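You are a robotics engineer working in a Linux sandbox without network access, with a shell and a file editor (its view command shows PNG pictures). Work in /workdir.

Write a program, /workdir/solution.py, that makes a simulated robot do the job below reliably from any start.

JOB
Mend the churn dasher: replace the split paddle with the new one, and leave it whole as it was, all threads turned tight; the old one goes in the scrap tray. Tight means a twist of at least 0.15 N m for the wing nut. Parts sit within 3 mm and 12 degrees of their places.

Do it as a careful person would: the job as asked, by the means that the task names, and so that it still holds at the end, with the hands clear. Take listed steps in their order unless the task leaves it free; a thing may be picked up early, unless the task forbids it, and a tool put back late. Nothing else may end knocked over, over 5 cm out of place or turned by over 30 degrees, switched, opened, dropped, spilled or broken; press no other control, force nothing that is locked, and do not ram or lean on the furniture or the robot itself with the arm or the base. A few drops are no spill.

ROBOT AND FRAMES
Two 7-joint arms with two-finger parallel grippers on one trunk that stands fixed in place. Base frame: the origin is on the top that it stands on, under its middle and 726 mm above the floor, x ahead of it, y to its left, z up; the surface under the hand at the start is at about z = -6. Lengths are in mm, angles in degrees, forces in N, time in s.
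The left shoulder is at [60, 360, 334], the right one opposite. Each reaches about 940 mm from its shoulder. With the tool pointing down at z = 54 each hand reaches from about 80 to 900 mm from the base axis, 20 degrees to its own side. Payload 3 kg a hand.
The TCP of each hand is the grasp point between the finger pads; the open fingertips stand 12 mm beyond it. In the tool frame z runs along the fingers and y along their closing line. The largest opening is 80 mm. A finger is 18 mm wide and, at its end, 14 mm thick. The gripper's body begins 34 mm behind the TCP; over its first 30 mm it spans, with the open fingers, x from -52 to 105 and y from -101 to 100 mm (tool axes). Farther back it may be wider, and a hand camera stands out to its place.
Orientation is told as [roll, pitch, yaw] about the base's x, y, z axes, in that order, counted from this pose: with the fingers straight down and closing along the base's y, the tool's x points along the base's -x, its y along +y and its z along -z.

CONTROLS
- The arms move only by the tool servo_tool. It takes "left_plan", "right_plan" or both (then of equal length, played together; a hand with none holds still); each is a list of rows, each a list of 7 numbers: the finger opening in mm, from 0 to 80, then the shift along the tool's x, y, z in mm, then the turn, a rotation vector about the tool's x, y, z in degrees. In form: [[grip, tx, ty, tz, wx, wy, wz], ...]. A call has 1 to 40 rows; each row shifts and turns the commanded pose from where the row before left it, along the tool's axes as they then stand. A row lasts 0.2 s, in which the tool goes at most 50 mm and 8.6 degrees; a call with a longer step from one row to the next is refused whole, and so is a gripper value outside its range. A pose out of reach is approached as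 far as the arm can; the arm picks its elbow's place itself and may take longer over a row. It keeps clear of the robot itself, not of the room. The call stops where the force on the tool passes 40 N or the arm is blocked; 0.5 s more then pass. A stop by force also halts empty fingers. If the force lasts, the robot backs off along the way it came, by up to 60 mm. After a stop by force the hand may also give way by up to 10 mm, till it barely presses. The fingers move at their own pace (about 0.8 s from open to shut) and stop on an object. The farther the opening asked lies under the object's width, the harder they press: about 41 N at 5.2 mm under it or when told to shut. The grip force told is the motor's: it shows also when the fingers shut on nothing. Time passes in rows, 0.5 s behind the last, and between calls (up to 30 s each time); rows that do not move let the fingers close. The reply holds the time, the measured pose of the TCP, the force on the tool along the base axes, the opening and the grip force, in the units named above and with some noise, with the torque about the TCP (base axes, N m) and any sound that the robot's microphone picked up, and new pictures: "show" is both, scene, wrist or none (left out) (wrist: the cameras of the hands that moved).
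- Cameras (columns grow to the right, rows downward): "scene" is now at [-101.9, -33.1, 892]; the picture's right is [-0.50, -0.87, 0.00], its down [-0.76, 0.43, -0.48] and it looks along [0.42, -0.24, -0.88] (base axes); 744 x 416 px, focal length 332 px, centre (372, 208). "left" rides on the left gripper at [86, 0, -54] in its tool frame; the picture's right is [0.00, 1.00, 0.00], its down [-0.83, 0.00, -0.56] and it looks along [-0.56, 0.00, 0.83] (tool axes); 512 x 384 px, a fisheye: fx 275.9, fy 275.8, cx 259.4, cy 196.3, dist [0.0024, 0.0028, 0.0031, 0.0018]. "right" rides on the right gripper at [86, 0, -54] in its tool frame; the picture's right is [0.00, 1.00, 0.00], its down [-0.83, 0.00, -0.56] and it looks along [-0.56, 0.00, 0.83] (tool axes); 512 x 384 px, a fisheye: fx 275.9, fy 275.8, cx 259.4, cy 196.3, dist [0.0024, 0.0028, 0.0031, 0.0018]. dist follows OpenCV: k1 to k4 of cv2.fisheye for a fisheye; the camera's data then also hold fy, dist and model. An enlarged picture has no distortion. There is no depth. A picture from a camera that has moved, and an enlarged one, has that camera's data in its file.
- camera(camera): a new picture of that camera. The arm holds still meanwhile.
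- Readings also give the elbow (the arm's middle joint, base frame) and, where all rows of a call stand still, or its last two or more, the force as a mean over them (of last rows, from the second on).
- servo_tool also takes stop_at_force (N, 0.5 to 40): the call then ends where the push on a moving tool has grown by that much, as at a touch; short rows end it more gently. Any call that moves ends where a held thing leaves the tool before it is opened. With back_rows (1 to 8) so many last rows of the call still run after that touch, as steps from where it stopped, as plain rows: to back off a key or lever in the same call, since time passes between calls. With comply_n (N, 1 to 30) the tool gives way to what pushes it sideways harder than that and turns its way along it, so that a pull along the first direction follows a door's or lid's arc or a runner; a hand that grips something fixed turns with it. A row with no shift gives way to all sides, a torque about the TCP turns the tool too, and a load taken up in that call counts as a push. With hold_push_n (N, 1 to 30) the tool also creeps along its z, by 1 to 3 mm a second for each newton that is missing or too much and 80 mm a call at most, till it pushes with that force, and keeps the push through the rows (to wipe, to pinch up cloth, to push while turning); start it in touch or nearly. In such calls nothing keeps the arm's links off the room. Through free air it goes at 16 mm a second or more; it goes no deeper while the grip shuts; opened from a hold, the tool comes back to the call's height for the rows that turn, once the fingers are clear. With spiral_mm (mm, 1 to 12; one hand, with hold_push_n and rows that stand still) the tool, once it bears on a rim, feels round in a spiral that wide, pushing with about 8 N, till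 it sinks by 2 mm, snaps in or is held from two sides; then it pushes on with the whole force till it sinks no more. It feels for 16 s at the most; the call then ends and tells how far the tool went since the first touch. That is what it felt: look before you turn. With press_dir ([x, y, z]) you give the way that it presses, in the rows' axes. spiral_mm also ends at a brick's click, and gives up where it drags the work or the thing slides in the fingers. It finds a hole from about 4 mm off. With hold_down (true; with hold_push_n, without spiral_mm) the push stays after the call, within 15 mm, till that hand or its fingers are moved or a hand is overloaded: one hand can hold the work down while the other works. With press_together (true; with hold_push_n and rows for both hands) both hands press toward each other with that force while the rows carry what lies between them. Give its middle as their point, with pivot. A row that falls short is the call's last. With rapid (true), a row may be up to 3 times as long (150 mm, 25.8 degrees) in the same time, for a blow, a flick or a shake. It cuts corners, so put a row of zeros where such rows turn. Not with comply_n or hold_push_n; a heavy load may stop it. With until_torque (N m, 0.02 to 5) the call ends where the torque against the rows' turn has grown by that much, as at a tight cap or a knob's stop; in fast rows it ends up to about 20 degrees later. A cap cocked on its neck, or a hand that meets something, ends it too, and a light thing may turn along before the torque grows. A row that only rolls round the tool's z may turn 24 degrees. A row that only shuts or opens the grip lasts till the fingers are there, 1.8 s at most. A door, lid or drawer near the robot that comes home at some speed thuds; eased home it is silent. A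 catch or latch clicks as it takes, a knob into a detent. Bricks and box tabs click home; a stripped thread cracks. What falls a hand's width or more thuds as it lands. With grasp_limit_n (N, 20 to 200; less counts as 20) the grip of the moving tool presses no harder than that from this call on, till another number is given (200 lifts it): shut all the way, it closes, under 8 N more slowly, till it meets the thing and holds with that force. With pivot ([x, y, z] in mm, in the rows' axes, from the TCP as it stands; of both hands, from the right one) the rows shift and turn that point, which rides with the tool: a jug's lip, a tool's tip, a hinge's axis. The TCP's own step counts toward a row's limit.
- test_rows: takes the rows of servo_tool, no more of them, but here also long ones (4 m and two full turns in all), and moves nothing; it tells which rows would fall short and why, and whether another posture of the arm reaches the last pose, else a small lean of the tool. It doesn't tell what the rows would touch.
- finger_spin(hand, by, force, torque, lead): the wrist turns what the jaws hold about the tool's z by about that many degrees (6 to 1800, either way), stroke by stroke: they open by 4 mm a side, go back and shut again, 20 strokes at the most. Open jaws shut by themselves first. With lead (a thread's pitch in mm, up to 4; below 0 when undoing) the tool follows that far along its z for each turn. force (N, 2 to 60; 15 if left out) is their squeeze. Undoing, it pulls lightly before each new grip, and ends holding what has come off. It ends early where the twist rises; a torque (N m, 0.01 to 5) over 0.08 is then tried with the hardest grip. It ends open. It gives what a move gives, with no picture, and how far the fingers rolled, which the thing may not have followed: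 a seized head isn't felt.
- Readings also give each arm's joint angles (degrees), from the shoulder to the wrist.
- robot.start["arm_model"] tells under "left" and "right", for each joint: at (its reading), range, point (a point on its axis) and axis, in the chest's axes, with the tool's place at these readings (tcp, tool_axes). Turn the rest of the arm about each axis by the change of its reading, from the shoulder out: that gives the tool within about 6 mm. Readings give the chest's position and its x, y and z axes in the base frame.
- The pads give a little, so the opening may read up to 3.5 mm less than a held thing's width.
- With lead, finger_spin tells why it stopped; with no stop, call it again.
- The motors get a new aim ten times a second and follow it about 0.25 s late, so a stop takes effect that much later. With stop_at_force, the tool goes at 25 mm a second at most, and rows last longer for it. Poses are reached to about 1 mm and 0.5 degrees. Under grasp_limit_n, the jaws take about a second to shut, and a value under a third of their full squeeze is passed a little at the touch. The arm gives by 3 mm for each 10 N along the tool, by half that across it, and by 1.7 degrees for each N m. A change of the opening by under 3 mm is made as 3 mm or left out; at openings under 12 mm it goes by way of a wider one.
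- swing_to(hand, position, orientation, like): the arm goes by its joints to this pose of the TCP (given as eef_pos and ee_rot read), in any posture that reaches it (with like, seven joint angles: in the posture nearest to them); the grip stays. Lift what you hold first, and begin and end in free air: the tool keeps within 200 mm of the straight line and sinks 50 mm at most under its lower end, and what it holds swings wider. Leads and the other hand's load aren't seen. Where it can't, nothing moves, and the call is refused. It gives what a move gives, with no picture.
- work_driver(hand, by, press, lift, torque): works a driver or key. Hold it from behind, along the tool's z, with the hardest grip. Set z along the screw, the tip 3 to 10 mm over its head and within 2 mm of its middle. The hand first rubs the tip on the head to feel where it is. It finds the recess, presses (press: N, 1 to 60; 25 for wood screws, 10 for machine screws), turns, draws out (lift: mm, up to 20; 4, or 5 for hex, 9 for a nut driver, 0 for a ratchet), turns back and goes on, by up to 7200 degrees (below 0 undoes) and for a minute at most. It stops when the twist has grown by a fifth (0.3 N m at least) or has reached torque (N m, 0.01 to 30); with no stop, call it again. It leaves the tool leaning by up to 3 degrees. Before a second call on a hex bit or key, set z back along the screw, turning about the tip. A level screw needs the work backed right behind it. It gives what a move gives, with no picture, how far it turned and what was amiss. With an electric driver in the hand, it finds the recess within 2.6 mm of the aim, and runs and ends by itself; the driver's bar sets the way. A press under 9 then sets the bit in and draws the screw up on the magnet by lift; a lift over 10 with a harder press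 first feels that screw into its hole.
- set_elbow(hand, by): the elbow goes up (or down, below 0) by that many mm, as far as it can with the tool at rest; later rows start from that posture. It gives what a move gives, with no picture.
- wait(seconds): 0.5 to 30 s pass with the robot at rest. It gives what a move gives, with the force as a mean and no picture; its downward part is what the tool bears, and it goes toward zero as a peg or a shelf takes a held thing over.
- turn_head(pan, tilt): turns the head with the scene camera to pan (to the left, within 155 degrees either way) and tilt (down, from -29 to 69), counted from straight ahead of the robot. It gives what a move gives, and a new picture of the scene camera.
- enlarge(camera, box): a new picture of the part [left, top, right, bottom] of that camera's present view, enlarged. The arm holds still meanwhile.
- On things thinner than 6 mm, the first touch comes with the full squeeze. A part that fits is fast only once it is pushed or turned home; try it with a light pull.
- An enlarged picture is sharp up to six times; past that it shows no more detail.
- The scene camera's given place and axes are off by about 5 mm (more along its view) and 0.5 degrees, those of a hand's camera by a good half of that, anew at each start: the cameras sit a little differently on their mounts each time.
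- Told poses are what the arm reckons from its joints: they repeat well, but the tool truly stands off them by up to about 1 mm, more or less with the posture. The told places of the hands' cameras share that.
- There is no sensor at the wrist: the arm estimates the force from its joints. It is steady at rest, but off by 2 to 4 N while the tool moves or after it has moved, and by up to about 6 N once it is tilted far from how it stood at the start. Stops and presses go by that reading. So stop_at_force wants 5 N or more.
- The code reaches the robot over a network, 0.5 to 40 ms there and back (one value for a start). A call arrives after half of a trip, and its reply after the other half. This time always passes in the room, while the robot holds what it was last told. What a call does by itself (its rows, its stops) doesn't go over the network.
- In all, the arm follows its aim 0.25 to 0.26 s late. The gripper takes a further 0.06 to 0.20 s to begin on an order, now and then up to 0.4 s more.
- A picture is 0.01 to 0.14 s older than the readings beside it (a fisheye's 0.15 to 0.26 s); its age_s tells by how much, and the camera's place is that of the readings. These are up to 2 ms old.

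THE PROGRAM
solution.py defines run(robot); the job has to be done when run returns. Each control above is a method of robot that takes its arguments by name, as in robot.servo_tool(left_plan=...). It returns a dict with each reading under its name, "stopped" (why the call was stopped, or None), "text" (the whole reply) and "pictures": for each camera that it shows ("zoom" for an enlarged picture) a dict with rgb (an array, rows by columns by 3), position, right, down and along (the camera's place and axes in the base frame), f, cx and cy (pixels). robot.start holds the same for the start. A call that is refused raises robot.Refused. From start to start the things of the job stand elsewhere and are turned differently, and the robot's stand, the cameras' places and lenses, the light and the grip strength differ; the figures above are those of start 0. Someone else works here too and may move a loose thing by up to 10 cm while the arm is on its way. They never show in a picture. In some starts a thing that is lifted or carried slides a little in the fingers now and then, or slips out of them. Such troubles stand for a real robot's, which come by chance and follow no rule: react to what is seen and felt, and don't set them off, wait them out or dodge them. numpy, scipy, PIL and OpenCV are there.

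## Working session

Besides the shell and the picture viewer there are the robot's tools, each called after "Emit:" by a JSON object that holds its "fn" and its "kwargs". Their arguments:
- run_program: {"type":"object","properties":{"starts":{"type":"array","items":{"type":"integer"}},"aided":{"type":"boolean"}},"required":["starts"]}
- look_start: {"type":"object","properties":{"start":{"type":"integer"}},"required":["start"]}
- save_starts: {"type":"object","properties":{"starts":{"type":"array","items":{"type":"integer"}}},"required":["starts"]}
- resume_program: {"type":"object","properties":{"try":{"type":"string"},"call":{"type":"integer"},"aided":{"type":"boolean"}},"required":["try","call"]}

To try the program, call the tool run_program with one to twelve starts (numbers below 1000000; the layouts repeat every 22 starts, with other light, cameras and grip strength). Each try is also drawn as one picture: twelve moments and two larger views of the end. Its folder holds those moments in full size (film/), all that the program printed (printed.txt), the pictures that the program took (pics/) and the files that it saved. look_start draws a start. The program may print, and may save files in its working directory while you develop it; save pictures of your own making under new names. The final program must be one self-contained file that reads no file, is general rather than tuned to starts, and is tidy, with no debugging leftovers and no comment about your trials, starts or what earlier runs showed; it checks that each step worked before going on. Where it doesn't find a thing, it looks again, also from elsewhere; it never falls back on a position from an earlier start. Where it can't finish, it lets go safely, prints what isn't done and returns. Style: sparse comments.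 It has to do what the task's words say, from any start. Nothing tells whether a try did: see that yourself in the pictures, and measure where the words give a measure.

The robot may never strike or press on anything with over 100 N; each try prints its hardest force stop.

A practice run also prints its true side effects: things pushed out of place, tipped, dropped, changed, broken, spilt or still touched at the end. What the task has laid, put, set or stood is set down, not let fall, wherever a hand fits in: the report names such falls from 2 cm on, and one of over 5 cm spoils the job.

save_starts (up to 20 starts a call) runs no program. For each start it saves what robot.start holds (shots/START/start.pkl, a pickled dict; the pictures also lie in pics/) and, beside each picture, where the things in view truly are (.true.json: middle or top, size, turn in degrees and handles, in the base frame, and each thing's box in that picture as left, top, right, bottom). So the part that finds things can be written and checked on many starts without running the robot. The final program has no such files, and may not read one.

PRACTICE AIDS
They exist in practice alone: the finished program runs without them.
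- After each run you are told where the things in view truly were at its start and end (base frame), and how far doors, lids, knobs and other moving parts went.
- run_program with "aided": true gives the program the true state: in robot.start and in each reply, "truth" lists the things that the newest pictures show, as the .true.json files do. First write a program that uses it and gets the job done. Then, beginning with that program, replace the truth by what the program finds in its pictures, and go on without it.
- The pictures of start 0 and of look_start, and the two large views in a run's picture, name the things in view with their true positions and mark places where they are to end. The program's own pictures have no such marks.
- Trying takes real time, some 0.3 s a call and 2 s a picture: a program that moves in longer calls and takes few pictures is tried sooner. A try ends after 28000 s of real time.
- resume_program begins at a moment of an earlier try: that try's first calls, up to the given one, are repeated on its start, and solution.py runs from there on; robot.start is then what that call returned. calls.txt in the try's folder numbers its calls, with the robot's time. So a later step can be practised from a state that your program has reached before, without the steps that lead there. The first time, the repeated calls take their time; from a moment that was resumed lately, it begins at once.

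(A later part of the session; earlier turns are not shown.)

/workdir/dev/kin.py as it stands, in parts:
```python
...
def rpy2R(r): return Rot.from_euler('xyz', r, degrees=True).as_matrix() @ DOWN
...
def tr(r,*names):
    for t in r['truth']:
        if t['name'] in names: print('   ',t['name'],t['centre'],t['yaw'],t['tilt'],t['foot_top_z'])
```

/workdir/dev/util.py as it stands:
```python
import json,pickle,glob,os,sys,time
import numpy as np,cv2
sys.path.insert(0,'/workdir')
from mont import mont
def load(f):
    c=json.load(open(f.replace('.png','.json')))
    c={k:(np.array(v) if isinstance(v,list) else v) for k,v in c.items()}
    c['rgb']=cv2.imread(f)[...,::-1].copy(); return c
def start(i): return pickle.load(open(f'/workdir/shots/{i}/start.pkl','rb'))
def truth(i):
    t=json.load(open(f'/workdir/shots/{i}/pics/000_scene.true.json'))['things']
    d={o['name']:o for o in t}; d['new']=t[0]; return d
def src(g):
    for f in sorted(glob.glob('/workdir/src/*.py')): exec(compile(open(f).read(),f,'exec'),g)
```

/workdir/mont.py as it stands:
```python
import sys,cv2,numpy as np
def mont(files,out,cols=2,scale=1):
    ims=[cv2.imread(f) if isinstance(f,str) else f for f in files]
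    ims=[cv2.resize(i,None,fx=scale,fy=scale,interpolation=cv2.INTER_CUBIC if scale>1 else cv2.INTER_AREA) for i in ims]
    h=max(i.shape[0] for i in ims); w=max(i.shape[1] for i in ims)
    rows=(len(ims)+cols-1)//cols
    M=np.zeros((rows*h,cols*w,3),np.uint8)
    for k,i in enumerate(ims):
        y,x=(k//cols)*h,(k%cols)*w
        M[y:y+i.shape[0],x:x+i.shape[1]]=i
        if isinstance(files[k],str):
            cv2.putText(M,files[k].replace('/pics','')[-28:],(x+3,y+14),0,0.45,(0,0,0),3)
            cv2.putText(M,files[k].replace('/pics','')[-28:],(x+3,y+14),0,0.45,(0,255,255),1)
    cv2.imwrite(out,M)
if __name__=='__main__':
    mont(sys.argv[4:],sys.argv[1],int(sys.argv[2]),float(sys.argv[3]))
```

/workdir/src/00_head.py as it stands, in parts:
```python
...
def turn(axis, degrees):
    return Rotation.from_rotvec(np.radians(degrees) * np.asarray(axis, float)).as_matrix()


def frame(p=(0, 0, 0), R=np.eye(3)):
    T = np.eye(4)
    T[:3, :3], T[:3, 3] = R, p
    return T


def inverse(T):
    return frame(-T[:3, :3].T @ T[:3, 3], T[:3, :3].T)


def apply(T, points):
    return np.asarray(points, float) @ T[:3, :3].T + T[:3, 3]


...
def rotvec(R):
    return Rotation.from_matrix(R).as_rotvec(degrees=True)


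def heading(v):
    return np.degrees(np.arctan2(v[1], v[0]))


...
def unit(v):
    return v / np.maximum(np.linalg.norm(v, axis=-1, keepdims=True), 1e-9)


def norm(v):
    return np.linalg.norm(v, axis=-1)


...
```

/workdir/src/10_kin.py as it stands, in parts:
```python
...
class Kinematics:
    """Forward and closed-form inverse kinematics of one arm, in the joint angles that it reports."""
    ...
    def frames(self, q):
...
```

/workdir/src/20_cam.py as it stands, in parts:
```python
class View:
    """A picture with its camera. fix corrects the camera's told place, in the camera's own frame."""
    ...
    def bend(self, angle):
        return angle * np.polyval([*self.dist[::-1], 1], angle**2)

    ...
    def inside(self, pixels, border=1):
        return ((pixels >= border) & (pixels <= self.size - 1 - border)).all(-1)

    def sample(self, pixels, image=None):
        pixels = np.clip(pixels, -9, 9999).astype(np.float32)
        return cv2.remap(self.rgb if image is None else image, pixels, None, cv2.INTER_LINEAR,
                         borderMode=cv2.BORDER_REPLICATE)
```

View /workdir/v/a.png

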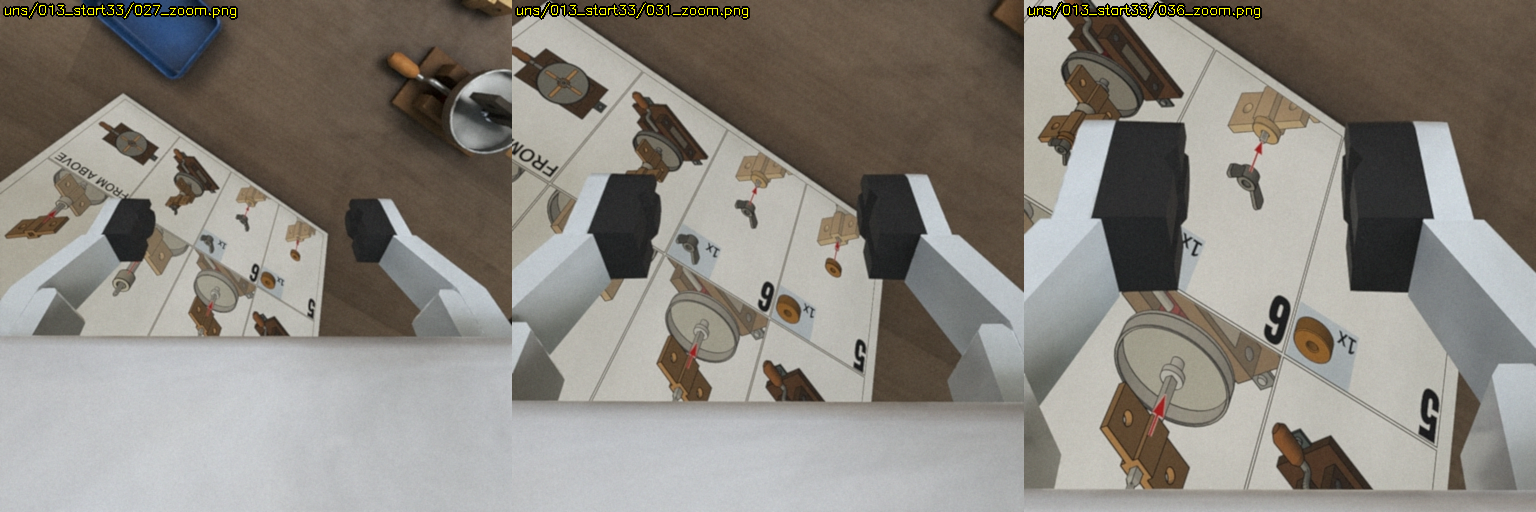

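```bash
cd /workdir/dev; cat > t3.py <<'E'
from util import *
src(globals())
from kin import rpy2R
from scipy.optimize import least_squares
def rays(v,px):
    d=(px-v.centre)/v.f; r=norm(d); th=r.copy()
    for _ in range(8): th=th-(v.bend(th)-r)
    return np.c_[unit(d)*np.sin(th)[:,None],np.cos(th)]
res={}
for run in ('013_start11','013_start33'):
  D=pickle.load(open(f'../runs/{run}/cal.pkl','rb'))
  for h in ('right','left'):
    V=[View(r['pictures'][h]) for a,b,r in D if a==h and b=='sfm']
    M=[inverse(frame(r[h+'_eef_pos'],rpy2R(r[h+'_ee_rot'])))@View(list(r['pictures'].values())[0]).T for a,b,r in D if a==h and b!='sfm']
    print(run,h,'mount',np.round(np.mean([m[:3,3] for m in M],0),2),np.round(np.std([m[:3,3] for m in M],0),2),np.round(np.mean([m[:3,2] for m in M],0),4),V[0].f,V[0].centre)
    sift=cv2.SIFT_create(contrastThreshold=0.02,enable_precise_upscale=True); F=[sift.detectAndCompute(cv2.cvtColor(np.uint8(v.rgb),cv2.COLOR_RGB2GRAY),None) for v in V]
    pairs=[]
    for i in range(len(V)):
      for j in range(i):
        m=[a for a,b in cv2.BFMatcher().knnMatch(F[i][1],F[j][1],k=2) if a.distance<0.7*b.distance]
        A=np.array([F[i][0][a.queryIdx].pt for a in m]);B=np.array([F[j][0][a.trainIdx].pt for a in m]); k=norm(A-B)>5
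        pairs.append([i,j,A[k],B[k]])
    def err(x):
        fix=frame(x[:3],turn(x[3:6],1)); o=[]
        for i,j,A,B in pairs:
            Ti,Tj=V[i].T@fix,V[j].T@fix; a=rays(V[i],A)@Ti[:3,:3].T; b=rays(V[j],B)@Tj[:3,:3].T; t=unit(Ti[:3,3]-Tj[:3,3])
            o.append(276*(np.cross(a,b)@t)/np.hypot(norm(np.cross(a,t)),norm(np.cross(b,t))))
        return o
    for p,e in zip(pairs,err(np.zeros(6))): p[2],p[3]=p[2][abs(e)<8],p[3][abs(e)<8]
    s=least_squares(lambda x:np.concatenate(err(x)),np.zeros(6),loss='soft_l1',f_scale=0.5)
    s=least_squares(lambda x:np.concatenate(err(x)),s.x,loss='cauchy',f_scale=0.3)
    print('  ',np.round(s.x,2),len(s.fun),np.median(abs(s.fun)).round(2),np.round(np.sqrt(np.diag(np.linalg.inv(s.jac.T@s.jac)))*0.2,2))
    res[run,h]=s.x
pickle.dump(res,open('sfm.pkl','wb'))
for a,b,r in D[-6::2]: print({k:v for k,v in r['pictures']['zoom'].items() if k in('f','cx','cy')})
E
python3 t3.py
```

```text
013_start11 right mount [ 85.96  -0.55 -54.24] [0.04 0.04 0.06] [-0.562  -0.002   0.8271] [275.9 275.8] [258.9 195.8]
   [ 1.56 -0.73 -3.09  0.03  0.05  0.43] 2568 0.23 [0.03 0.03 0.45 0.01 0.01 0.04]
013_start11 left mount [ 86.59   0.37 -53.97] [0.04 0.04 0.04] [-5.633e-01 -8.000e-04  8.263e-01] [275.9 275.8] [258.9 195.8]
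   [-1.95 -1.89 -2.79  0.04 -0.3  -0.7 ] 1128 0.22 [0.07 0.08 0.71 0.02 0.01 0.09]
013_start33 right mount [ 85.99  -0.39 -54.48] [0. 0. 0.] [-0.563  -0.0012  0.8265] [275.9 275.8] [258.9 195.8]
   [ 2.63  0.56 -2.12  0.07 -0.09 -0.25] 3559 0.2 [0.02 0.02 0.39 0.01 0.01 0.03]
013_start33 left mount [ 86.74   0.2  -53.76] [0.02 0.   0.04] [-5.634e-01  4.000e-04  8.262e-01] [275.9 275.8] [258.9 195.8]
   [ 0.96 -2.15  3.27  0.02  0.11 -0.3 ] 1248 0.18 [0.06 0.06 0.55 0.01 0.01 0.08]
{'f': 251.9, 'cx': 254.6, 'cy': 127.4}
{'f': 416.2, 'cx': 254.3, 'cy': 56.5}
{'f': 673.3, 'cx': 253.7, 'cy': -68.5}
```

```bash
cd /workdir/dev; cat > t4.py <<'E'
from util import *
src(globals())
from kin import rpy2R
np.set_printoptions(suppress=True,linewidth=200)
for h in ('left','right'):
    o=[]
    for i in range(22):
        s=start(i); m=inverse(frame(s[h+'_eef_pos'],rpy2R(s[h+'_ee_rot'])))@View(s['pictures'][h]).T
        K=Kinematics(s,h); m2=inverse(K.frames(s['arm_model'][h]['at'])[-1][0])@View(s['pictures'][h]).T
        o.append([*m[:3,3],*rotvec(m[:3,:3]@(turn(Y,-34.2)@turn(Z,90)).T),*m2[:3,3],*rotvec(m2[:3,:3]@(turn(Y,-34.2)@turn(Z,90)).T),s['pictures'][h]['f'],s['pictures']['scene']['f']])
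    print(np.round(np.mean(o,0),2));print(np.round(np.std(o,0),2))
print(np.round(np.array(o)[:6,:6],2))
E
python3 t4.py
```

```text
[ 86.76   0.25 -54.01   0.01  -0.01  -0.01  86.75   0.28 -54.03   0.01  -0.01  -0.01 275.9  302.21]
[ 0.14  0.19  0.19  0.05  0.05  0.05  0.17  0.18  0.15  0.05  0.06  0.04  0.   28.77]
[ 85.86  -0.55 -54.49   0.01  -0.01  -0.01  85.85  -0.56 -54.47   0.01  -0.01  -0.01 275.9  302.21]
[ 0.14  0.14  0.18  0.05  0.06  0.05  0.2   0.14  0.18  0.04  0.05  0.04  0.   28.77]
[[ 86.    -0.45 -54.5    0.02  -0.02   0.01]
 [ 85.7   -0.6  -54.55  -0.03  -0.08  -0.04]
 [ 85.8   -0.6  -54.3   -0.03   0.01   0.08]
 [ 85.8   -0.5  -54.3    0.02  -0.04  -0.02]
 [ 85.6   -0.75 -54.4   -0.04   0.07   0.01]
 [ 85.9   -0.35 -54.8    0.08  -0.06  -0.12]]
```

```bash
cd /workdir; cat > src/15_solid.py <<'E'
def block(x, y, z, T=np.eye(4), rounding=0.0):
    """A box given by its three ranges in the frame T; rounding rounds its upright edges."""
    ranges = np.array([x, y, z], float)
    return T @ frame(ranges.mean(1)), np.ptp(ranges, axis=1) / 2, rounding


def drum(radius, z, T=np.eye(4)):
    return block((-radius, radius), (-radius, radius), z, T, radius)


def placed(T, solids):
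    return [(T @ own, half, rounding) for own, half, rounding in solids]


def distance(points, solids):
    """Signed distance from each point to the nearest solid."""
    flat = np.asarray(points, np.float32).reshape(-1, 3).T
    least = np.full(flat.shape[1], 1e4, np.float32)
    for T, half, rounding in solids:
        back = inverse(T).astype(np.float32)
        x, y, z = np.abs(back[:3, :3] @ flat + back[:3, 3:]) - np.float32(half - (rounding, rounding, 0))[:, None]
        side = np.hypot(np.maximum(x, 0), np.maximum(y, 0)) + np.minimum(np.maximum(x, y), 0) - np.float32(rounding)
        least = np.minimum(least, np.hypot(np.maximum(side, 0), np.maximum(z, 0)) + np.minimum(np.maximum(side, z), 0))
    return least.reshape(np.shape(points)[:-1])


E
cat > src/25_fit.py <<'E'
class Shape:
    """The edges that a thing shows in a picture, and the solids that fill it."""

    def __init__(self, solids=(), spacing=1.5):
        self.solids, self.spacing = list(solids), spacing
        self.points, self.tangents, self.barrels = np.zeros((0, 3)), np.zeros((0, 3)), []

    def add(self, points, tangents):
        self.points = np.vstack([self.points, points])
        self.tangents = np.vstack([self.tangents, np.broadcast_to(tangents, points.shape)])
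        return self

    def path(self, *corners):
        for a, b in zip(np.array(corners[:-1], float), np.array(corners[1:], float)):
            count = max(1, int(norm(b - a) / self.spacing))
            self.add(a + np.outer((np.arange(count) + 1) / (count + 1), b - a), unit(b - a))
        return self

    def circle(self, radius, z, T=np.eye(4)):
        a = np.linspace(0, 2 * np.pi, max(20, int(2 * np.pi * radius / self.spacing)), endpoint=False)
        ring = np.c_[np.cos(a), np.sin(a), 0 * a]
        return self.add(apply(T, radius * ring + z * Z), np.cross(Z, ring) @ T[:3, :3].T)

    def barrel(self, radius, low, high):
        self.barrels.append((np.eye(4), radius, low, high))
        return self

    def join(self, other, T=np.eye(4)):
        self.solids += placed(T, other.solids)
        self.barrels += [(T @ own, *rest) for own, *rest in other.barrels]
        return self.add(apply(T, other.points), other.tangents @ T[:3, :3].T)

    def seen(self, view, T, blockers=()):
        """The unhidden edge points and their tangents, in the shape's own frame."""
        eye = apply(inverse(T), view.eye)
        outline = Shape(spacing=self.spacing).add(self.points, self.tangents)
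        for own, radius, low, high in self.barrels:
            toward = apply(inverse(own), eye) * (1, 1, 0)
            if norm(toward) > 1.5 * radius:
                for side in (1, -1):
                    rim = turn(Z, side * np.degrees(np.arccos(radius / norm(toward)))) @ unit(toward) * radius
                    outline.path(*apply(own, [rim + low * Z, rim + high * Z]))
        rays = unit(eye - outline.points)
        keep = view.inside(view.pixels(apply(T, outline.points)), 4) & (norm(np.cross(rays, outline.tangents)) > 0.3)
        points, tangents = outline.points[keep], outline.tangents[keep]
        probes = points[:, None] + rays[keep, None] * np.geomspace(0.8, 120, 28)[:, None]
        free = distance(probes, self.solids + placed(inverse(T), blockers)).min(1, initial=1) > -0.05
        return points[free], tangents[free]


def edge_profiles(view, pixels, normals, reach, step):
    """Along each normal: the offsets tried, how clear an edge lies at each, and its exact offset."""
    offsets = np.arange(-np.ceil(reach / step) - 2, np.ceil(reach / step) + 3) * step
    blur = max(0.8, step)
    image = cv2.GaussianBlur(view.rgb, (0, 0), blur)
    line = pixels[:, None] + offsets[:, None] * normals[:, None]
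    along = 2 * blur * normals[:, None, ::-1] * (1, -1)
    before, middle, after = (view.sample(line + k * along, image) for k in (-1, 0, 1))
    rise = norm(np.gradient(before + middle + after, axis=1)) * blur / (3 * step)
    skew = norm(after - before) / 4
    left, right = np.roll(rise, 1, 1), np.roll(rise, -1, 1)
    peak = (rise > left) & (rise >= right) & (rise > 1.8 * skew)
    peak[:, [0, -1]] = False
    exact = offsets + step * peak * (right - left) / (2 * np.maximum(2 * rise - left - right, 1e-6))
    return offsets, peak * rise**2 / (rise**2 + 6.0**2), exact


def moved(T, pivot, twist):
    R = turn(twist[3:], 1)
    return frame(pivot + twist[:3] - R @ pivot, R) @ T


def freedom(slides=(), turns=()):
    """The ways in which a fit may move a shape: each vector as long as the search, in mm or degrees."""
    return np.array([np.r_[v, 0, 0, 0] for v in slides] + [np.r_[0, 0, 0, w] for w in turns], float)


def fit(view, shape, T, ways, blockers=(), rough=False):
    """Lays the shape's edges on the picture's. Returns the pose and the share of edges that match."""
    rng = np.random.default_rng(0)

    def measure():
        world = apply(T, points)
        pivot, pixels = world.mean(0), view.pixels(world)
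        normals = unit(view.pixels(apply(T, points + 0.1 * tangents)) - pixels)[:, ::-1] * (1, -1)
        flow = [view.pixels(apply(moved(T, pivot, way / 100), points)) - pixels for way in ways]
        return pivot, pixels, normals, 100 * (np.array(flow) * normals).sum(-1).T

    wander = np.inf
    for _ in range(2 if rough else 4):
        points, tangents = shape.seen(view, T, blockers)
        if len(points) < 16:
            return T, 0.0
        pivot, pixels, normals, J = measure()
        _, effect, modes = np.linalg.svd(J / np.sqrt(len(J)), full_matrices=False)
        extent = np.minimum(1 if wander == np.inf else 0.7, wander / np.maximum(effect, 1e-6))
        modes = modes * extent[:, None]
        gain = J @ modes.T
        width = max(1.0, (effect * extent).max() / 7)
        offsets, clear, _ = edge_profiles(view, pixels, normals, norm(gain).max() * 1.5 + 2 * width, width / 2)
        table = ndimage.grey_dilation(clear, structure=-(np.arange(-3, 4)[None] / 4) ** 2)
        table[:, [0, -1]] = 0
        trials = rng.uniform(-1, 1, (400 * len(ways), len(ways)))
        for spread in (0.2, 0.1, 0.05, 0.02):
            bins = np.clip(np.rint((trials @ gain.T - offsets[0]) / (width / 2)), 0, len(offsets) - 1).astype(int)
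            worth = table[np.arange(len(J)), bins].mean(1) - 0.005 * (trials**2).sum(1)
            best = trials[np.argsort(-worth)[:20]]
            trials = np.vstack([best, np.repeat(best, 20, 0) + rng.normal(0, spread, (400, len(ways)))])
        T = moved(T, pivot, best[0] @ modes @ ways)
        wander = 2.5 * width
        if width == 1.0:
            break
    points, tangents = shape.seen(view, T, blockers)
    if len(points) < 16:
        return T, 0.0
    for width in (2.5, 2.0, 1.5, 1.5):
        pivot, pixels, normals, J = measure()
        _, clear, exact = edge_profiles(view, pixels, normals, 3 * width, 0.5)
        trust = clear * np.exp(-0.5 * (exact / width) ** 2)
        weight, miss = trust.max(1), exact[np.arange(len(J)), trust.argmax(1)]
        change = np.linalg.solve((J.T * weight) @ J + np.eye(len(ways)), J.T @ (weight * miss))
        T = moved(T, pivot, change @ ways)
    return T, float(weight.mean())


E
cat >> dev/util.py <<'E'
np.set_printoptions(suppress=True,linewidth=200)
def overlay(g,view,items,im=None):
    im=np.uint8(view.rgb[...,::-1]).copy() if im is None else im
    for it in items:
        shape,T=it[:2]
        p,_=shape.seen(view,T,it[2] if len(it)>2 else ())
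        for u in view.pixels(g['apply'](T,p)): cv2.circle(im,tuple(int(round(x*8)) for x in u),7,(0,0,255),-1,cv2.LINE_AA,3)
    return im
def resid(g,view,shape,T,blockers=(),width=3):
    p,t=shape.seen(view,T,blockers); px=view.pixels(g['apply'](T,p)); n=g['unit'](view.pixels(g['apply'](T,p+.1*t))-px)[:,::-1]*(1,-1)
    _,c,e=g['edge_profiles'](view,px,n,3*width,.5); tr=c*np.exp(-.5*(e/width)**2)
    return p,px,n,tr.max(1),e[np.arange(len(p)),tr.argmax(1)]
E
cat > dev/t5.py <<'E'
from util import *
src(globals())
from kin import rpy2R
S=pickle.load(open('sfm.pkl','rb'))
def fingers(w,a):
    s=Shape(spacing=0.8)
    for k in (1,-1):
        L=lambda *c: s.path(*[(x,k*(w/2+y),z) for x,y,z in c])
        L((8.7,a[0],-5),(8.7,a[1],7)); L((8.7,a[2],-5),(8.7,a[3],7)); L((6.5,1,a[4]),(6.5,12,a[5])); L((-8.7,.5,a[6]),(-8.7,7,a[7]))
        L((-8,a[8],-5.7),(-3,a[8],-5.7)); L((-8,a[9],-5.7),(8,a[10],-5.7)); L((9,a[11],-9),(10,a[12],-20))
    s.spacing=3; s.path((a[13],-24,-35),(a[13],24,-35))
    return s
a=np.array([8.7,8.7,13.5,13.5,11.5,11.5,-5.7,-5.7,0,7.3,7.3,16,22.5,18.])
obs=[]
for run in ('013_start11','013_start33'):
  D=pickle.load(open(f'../runs/{run}/cal.pkl','rb'))
  for h,b,r in D:
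    if b!='fing': continue
    x=S[run,h]; v=View(r['pictures']['zoom'],frame(x[:3],turn(x[3:],1))); T=frame(r[h+'_eef_pos'],rpy2R(r[h+'_ee_rot'])); obs.append([v,T,r[h+'_grip_width'],h,T])
ways=freedom(3*np.eye(3),1*np.eye(3))
for it in range(5):
    A=[];B=[]
    for n_,o in enumerate(obs):
        v,T,w,h,_=o
        if it==0: o[4],sc=fit(v,fingers(w,a),T,ways[:3])
        F=o[4]; s=fingers(w,a); keep=v.inside(v.pixels(apply(F,s.points)),4)
        p,px,n,wt,miss=resid(globals(),v,s,F,width=5 if it<2 else 2)
        J=np.zeros((len(p),len(a)+12))
        for k in range(len(a)): J[:,k]=((v.pixels(apply(F,fingers(w,a+1e-4*np.eye(len(a))[k]).points[keep]))-px)*n).sum(1)*1e4
        for k in range(3): J[:,len(a)+n_//3*3+k]=((v.pixels(apply(F,p+1e-4*np.eye(3)[k]))-px)*n).sum(1)*1e4
        d=(inverse(T)@F)[:3,3]
        A.append(J*wt[:,None]);B.append((miss+J[:,len(a)+n_//3*3:][:,:3]@d)*wt)
    reg=np.diag([.3]*len(a)+[3]*12)
    x=np.linalg.lstsq(np.vstack(A+[reg]),np.r_[np.concatenate(B),np.zeros(len(reg))],rcond=None)[0]
    a=a+x[:len(a)]
    for n_,o in enumerate(obs): o[4]=o[1]@frame(x[len(a)+n_//3*3:][:3])
print(np.round(a,2),np.round(x[len(a):],2).reshape(4,3),np.std(np.vstack(A)@x-np.concatenate(B)))
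for v,T,w,h,_ in obs:
    t=time.time();F,sc=fit(v,fingers(w,a),T@frame([2,-2,2],turn([.3,.3,.3],1)),ways*2); E=inverse(T)@F
    print(h,w,np.round(E[:3,3],2),np.round(rotvec(E[:3,:3]),2),round(sc,2),round(time.time()-t,2))
mont([overlay(globals(),o[0],[(fingers(o[2],a),o[4])]) for o in obs[1:3]],'../v/a.png',2)
E
cd dev; python3 t5.py
```

```text
[ 9.35  9.36 14.26 14.21 11.46 11.74 -5.27 -5.45 -0.39  7.96  7.96 17.58 23.94 17.39] [[ 1.75  0.02 -2.03]
 [ 0.57  0.32 -0.83]
 [ 1.19  0.27 -1.79]
 [-1.71  0.21  2.17]] 0.39919232901261353
right 80.0 [ 1.67  0.14 -2.13] [ 0.07 -0.06  0.17] 0.9 0.03
right 49.9 [ 1.84  0.05 -2.09] [ 0.1  -0.02  0.25] 0.9 0.04
right 24.1 [ 1.75  0.02 -2.  ] [ 0.15 -0.02  0.28] 0.91 0.04
left 80.0 [ 0.59  0.37 -0.87] [ 0.14 -0.02 -0.39] 0.9 0.03
left 49.9 [ 0.65  0.3  -0.88] [ 0.16 -0.12 -0.37] 0.9 0.04
left 24.1 [ 0.53  0.3  -0.8 ] [ 0.14 -0.07 -0.35] 0.92 0.04
right 79.9 [ 1.29  0.23 -1.85] [ 0.03 -0.03 -0.29] 0.86 0.03
right 50.2 [ 1.07  0.27 -1.68] [ 0.16  0.18 -0.12] 0.89 0.04
right 24.1 [ 1.22  0.26 -1.78] [ 0.21  0.1  -0.04] 0.92 0.04
left 79.9 [-1.58  0.16  2.06] [-0.06 -0.28 -0.26] 0.87 0.03
left 50.2 [-1.84  0.19  2.2 ] [-0.06 -0.17 -0.2 ] 0.86 0.04
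left 24.1 [-1.75  0.2   2.21] [-0.06 -0.07 -0.19] 0.9 0.03
```

View /workdir/v/a.png

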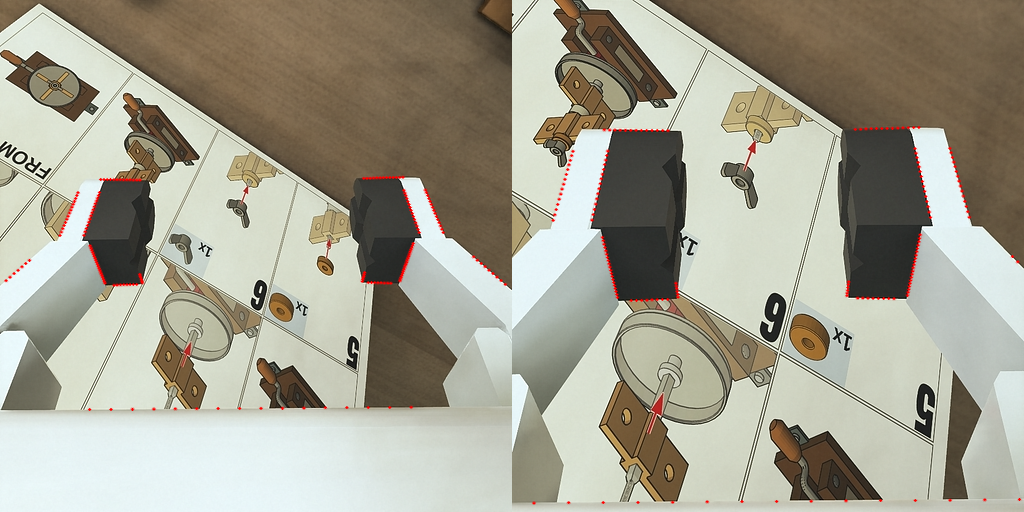

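```bash
cd /workdir; cat > src/30_shapes.py <<'E'
def finger_shape(opening):
    shape = Shape(spacing=0.8)
    outlines = [((8.7, 9.35, -5), (8.7, 9.35, 7)), ((8.7, 14.25, -5), (8.7, 14.2, 7)),
                ((6.5, 1, 11.45), (6.5, 12, 11.75)), ((-8.7, 0.5, -5.3), (-8.7, 7, -5.45)),
                ((-8, -0.4, -5.7), (-3, -0.4, -5.7)), ((-8, 7.95, -5.7), (8, 7.95, -5.7)),
                ((9, 17.6, -9), (10, 23.95, -20))]
    for side in (1, -1):
        for outline in outlines:
            shape.path(*[(x, side * (opening / 2 + y), z) for x, y, z in outline])
    return shape.join(Shape(spacing=3).path((17.4, -24, -35), (17.4, 24, -35)))


def hand_solids(opening):
    solids = [block((-19, 19), (-102, 102), (-95, -34))]
    for side in (1, -1):
        for x, y, z in ((9.5, (0.2, 15), (-7, 12.5)), (10, (7, 21), (-17, -5)), (11, (10, 26), (-35, -15))):
            solids.append(block((-x, x), side * (opening / 2 + np.array(y)), z))
    return solids


def paddle_shape():
    shape = Shape([block((-46, 46), (-4, 4), (0, 36)), block((-9.9, 9.9), (-9.9, 9.9), (0, 36))], 2.0)
    quarter = [(0, 9.9), (9.9, 9.9), (9.9, 4), (46, 4), (46, 0)]
    for sx in (1, -1):
        for sy in (1, -1):
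            for z in (0, 36):
                shape.path(*[(sx * x, sy * y, z) for x, y in quarter])
                shape.join(Shape(spacing=1).path((0, sy * 4.45, z), (sx * 4.45, sy * 4.45, z), (sx * 4.45, 0, z)))
                shape.join(Shape(spacing=1).path((sx * 46, 0, z), (sx * 46, sy * 4, z)))
            for x, y in quarter[1::2]:
                shape.path((sx * x, sy * y, 0), (sx * x, sy * y, 36))
            shape.circle(5, 4, frame((sx * 29, 0, 18), turn(X, 90 * sy)))
    return shape


def ring_shape(radius, bore, height, bevel):
    shape = Shape([drum(radius - bevel, (0, height)), drum(radius, (bevel, height - bevel))])
    for face, edge in ((0, bevel), (height, height - bevel)):
        shape.circle(radius, edge).circle(radius - bevel, face).circle(bore + bevel, face)
    return shape.barrel(radius, bevel, height - bevel)


def nut_shape():
    shape = ring_shape(7.75, 3.1, 12, 0.6)
    for sx in (1, -1):
        for y in (1.6, -1.6):
            for line in (((8, 2.5), (17.5, 9.5)), ((19, 12), (19, 18)), ((15.5, 19.3), (8, 12))):
                shape.path(*[(sx * x, y, z) for x, z in line])
        shape.solids.append(block((-7, 7), (-1.6, 1.6), (-3.6, 3.6), frame((sx * 12.5, 0, 11), turn(Y, -42 * sx))))
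    return shape


def shaft_shape():
    shape = Shape([block((-4, 4), (-4, 4), (80, 161)), drum(2.8, (161, TIP - 1.5)), drum(2, (161, TIP))], 1.0)
    shape.circle(2, TIP).circle(3, TIP - 1.5).barrel(2.85, 164, TIP - 2)
    return shape.path(*[(x, y, 161) for x, y in ((4, 4), (-4, 4), (-4, -4), (4, -4), (4, 4))])


def stand_shape():
    shape = Shape([drum(55, (50, 60))], 4.0).circle(55, 70).circle(52.5, 70)
    return shape.path(*[(x, y, 10) for x, y in ((-55, 48), (100, 48), (100, -48), (-55, -48), (-55, 48))])


TIP = 183.4
E
cat > dev/t6.py <<'E'
from util import *
src(globals())
from kin import rpy2R
D=pickle.load(open('../runs/013_start11/cal.pkl','rb'))
r=[r for h,b,r in D if b=='fing' and h=='right'][1]
v=View(r['pictures']['zoom']);T=frame(r['right_eef_pos'],rpy2R(r['right_ee_rot']))
F,sc=fit(v,finger_shape(50),T,freedom(6*np.eye(3),[unit(T[:3,3]-v.eye)])); FIX=inverse(v.T)@T@inverse(F)@v.T
def pic(n,run='008_start11'): return View(load(f'../runs/{run}/pics/{n}_zoom.png'),FIX)
at=lambda z,yaw=-88,xy=(216,132): frame((*xy,z-4),turn(Z,yaw))
if __name__=='__main__':
  ims=[]
  for v,sh,T in ((pic('023','007_start11'),nut_shape(),at(173.4)),(pic('077'),nut_shape(),at(0,95,(330,0))),(pic('005','004_start11'),paddle_shape(),at(129.5,2)),
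    (pic('099'),ring_shape(11.95,3.3,8,.6),at(0,0,(330,-59))),(pic('142'),ring_shape(11.95,6.1,14,.6),at(0,0,(270,-19))),(pic('169'),shaft_shape(),at(0))):
    T2,sc=fit(v,sh,T,freedom(3*np.eye(3),[3*Z])); print(np.round(T2[:3,3],2),round(heading(T2[:3,0]),1),round(sc,2))
    im=overlay(globals(),v,[(sh,T2)]); u=np.clip(v.pixels(apply(T2,sh.points)).mean(0)[1]-170,0,172).astype(int); ims.append(im[u:u+340])
  for i in (7,14,21):
    t=truth(i)['split paddle']; v=View(load(f'../runs/012_start{i}/pics/007_zoom.png')); T=frame(np.array(t['centre'])-98*Z,turn(Z,t['yaw']))
    sh=Shape().join(paddle_shape(),frame(129.5*Z,turn(Z,90))).join(paddle_shape(),frame(80*Z))
    T2,sc=fit(v,sh,T,freedom(20*np.eye(3)[:2],[3*Z])); print(np.round(T2[:3,3]-T[:3,3],1),sc)
    ims.append(overlay(globals(),v,[(sh.join(stand_shape()),T2)])[50:390,116:628])
  mont(ims,'../v/a.png',3)
E
cd dev; python3 t6.py
```

```text
[214.52 132.06 170.99] -87.8 0.56
[331.77  -0.28  -2.73] 94.6 0.57
[216.75 131.89 124.8 ] 2.3 0.71
[330.22 -59.19  -3.99] 0.3 0.84
[270.27 -18.92  -4.66] -0.4 0.83
[216.82 130.62  -5.29] -88.8 0.73
[  1.1 -10.3   0. ] 0.6778918730400557
[-0.5  4.7  0. ] 0.76592408812551
[4.7 1.5 0. ] 0.7207660845318569
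```

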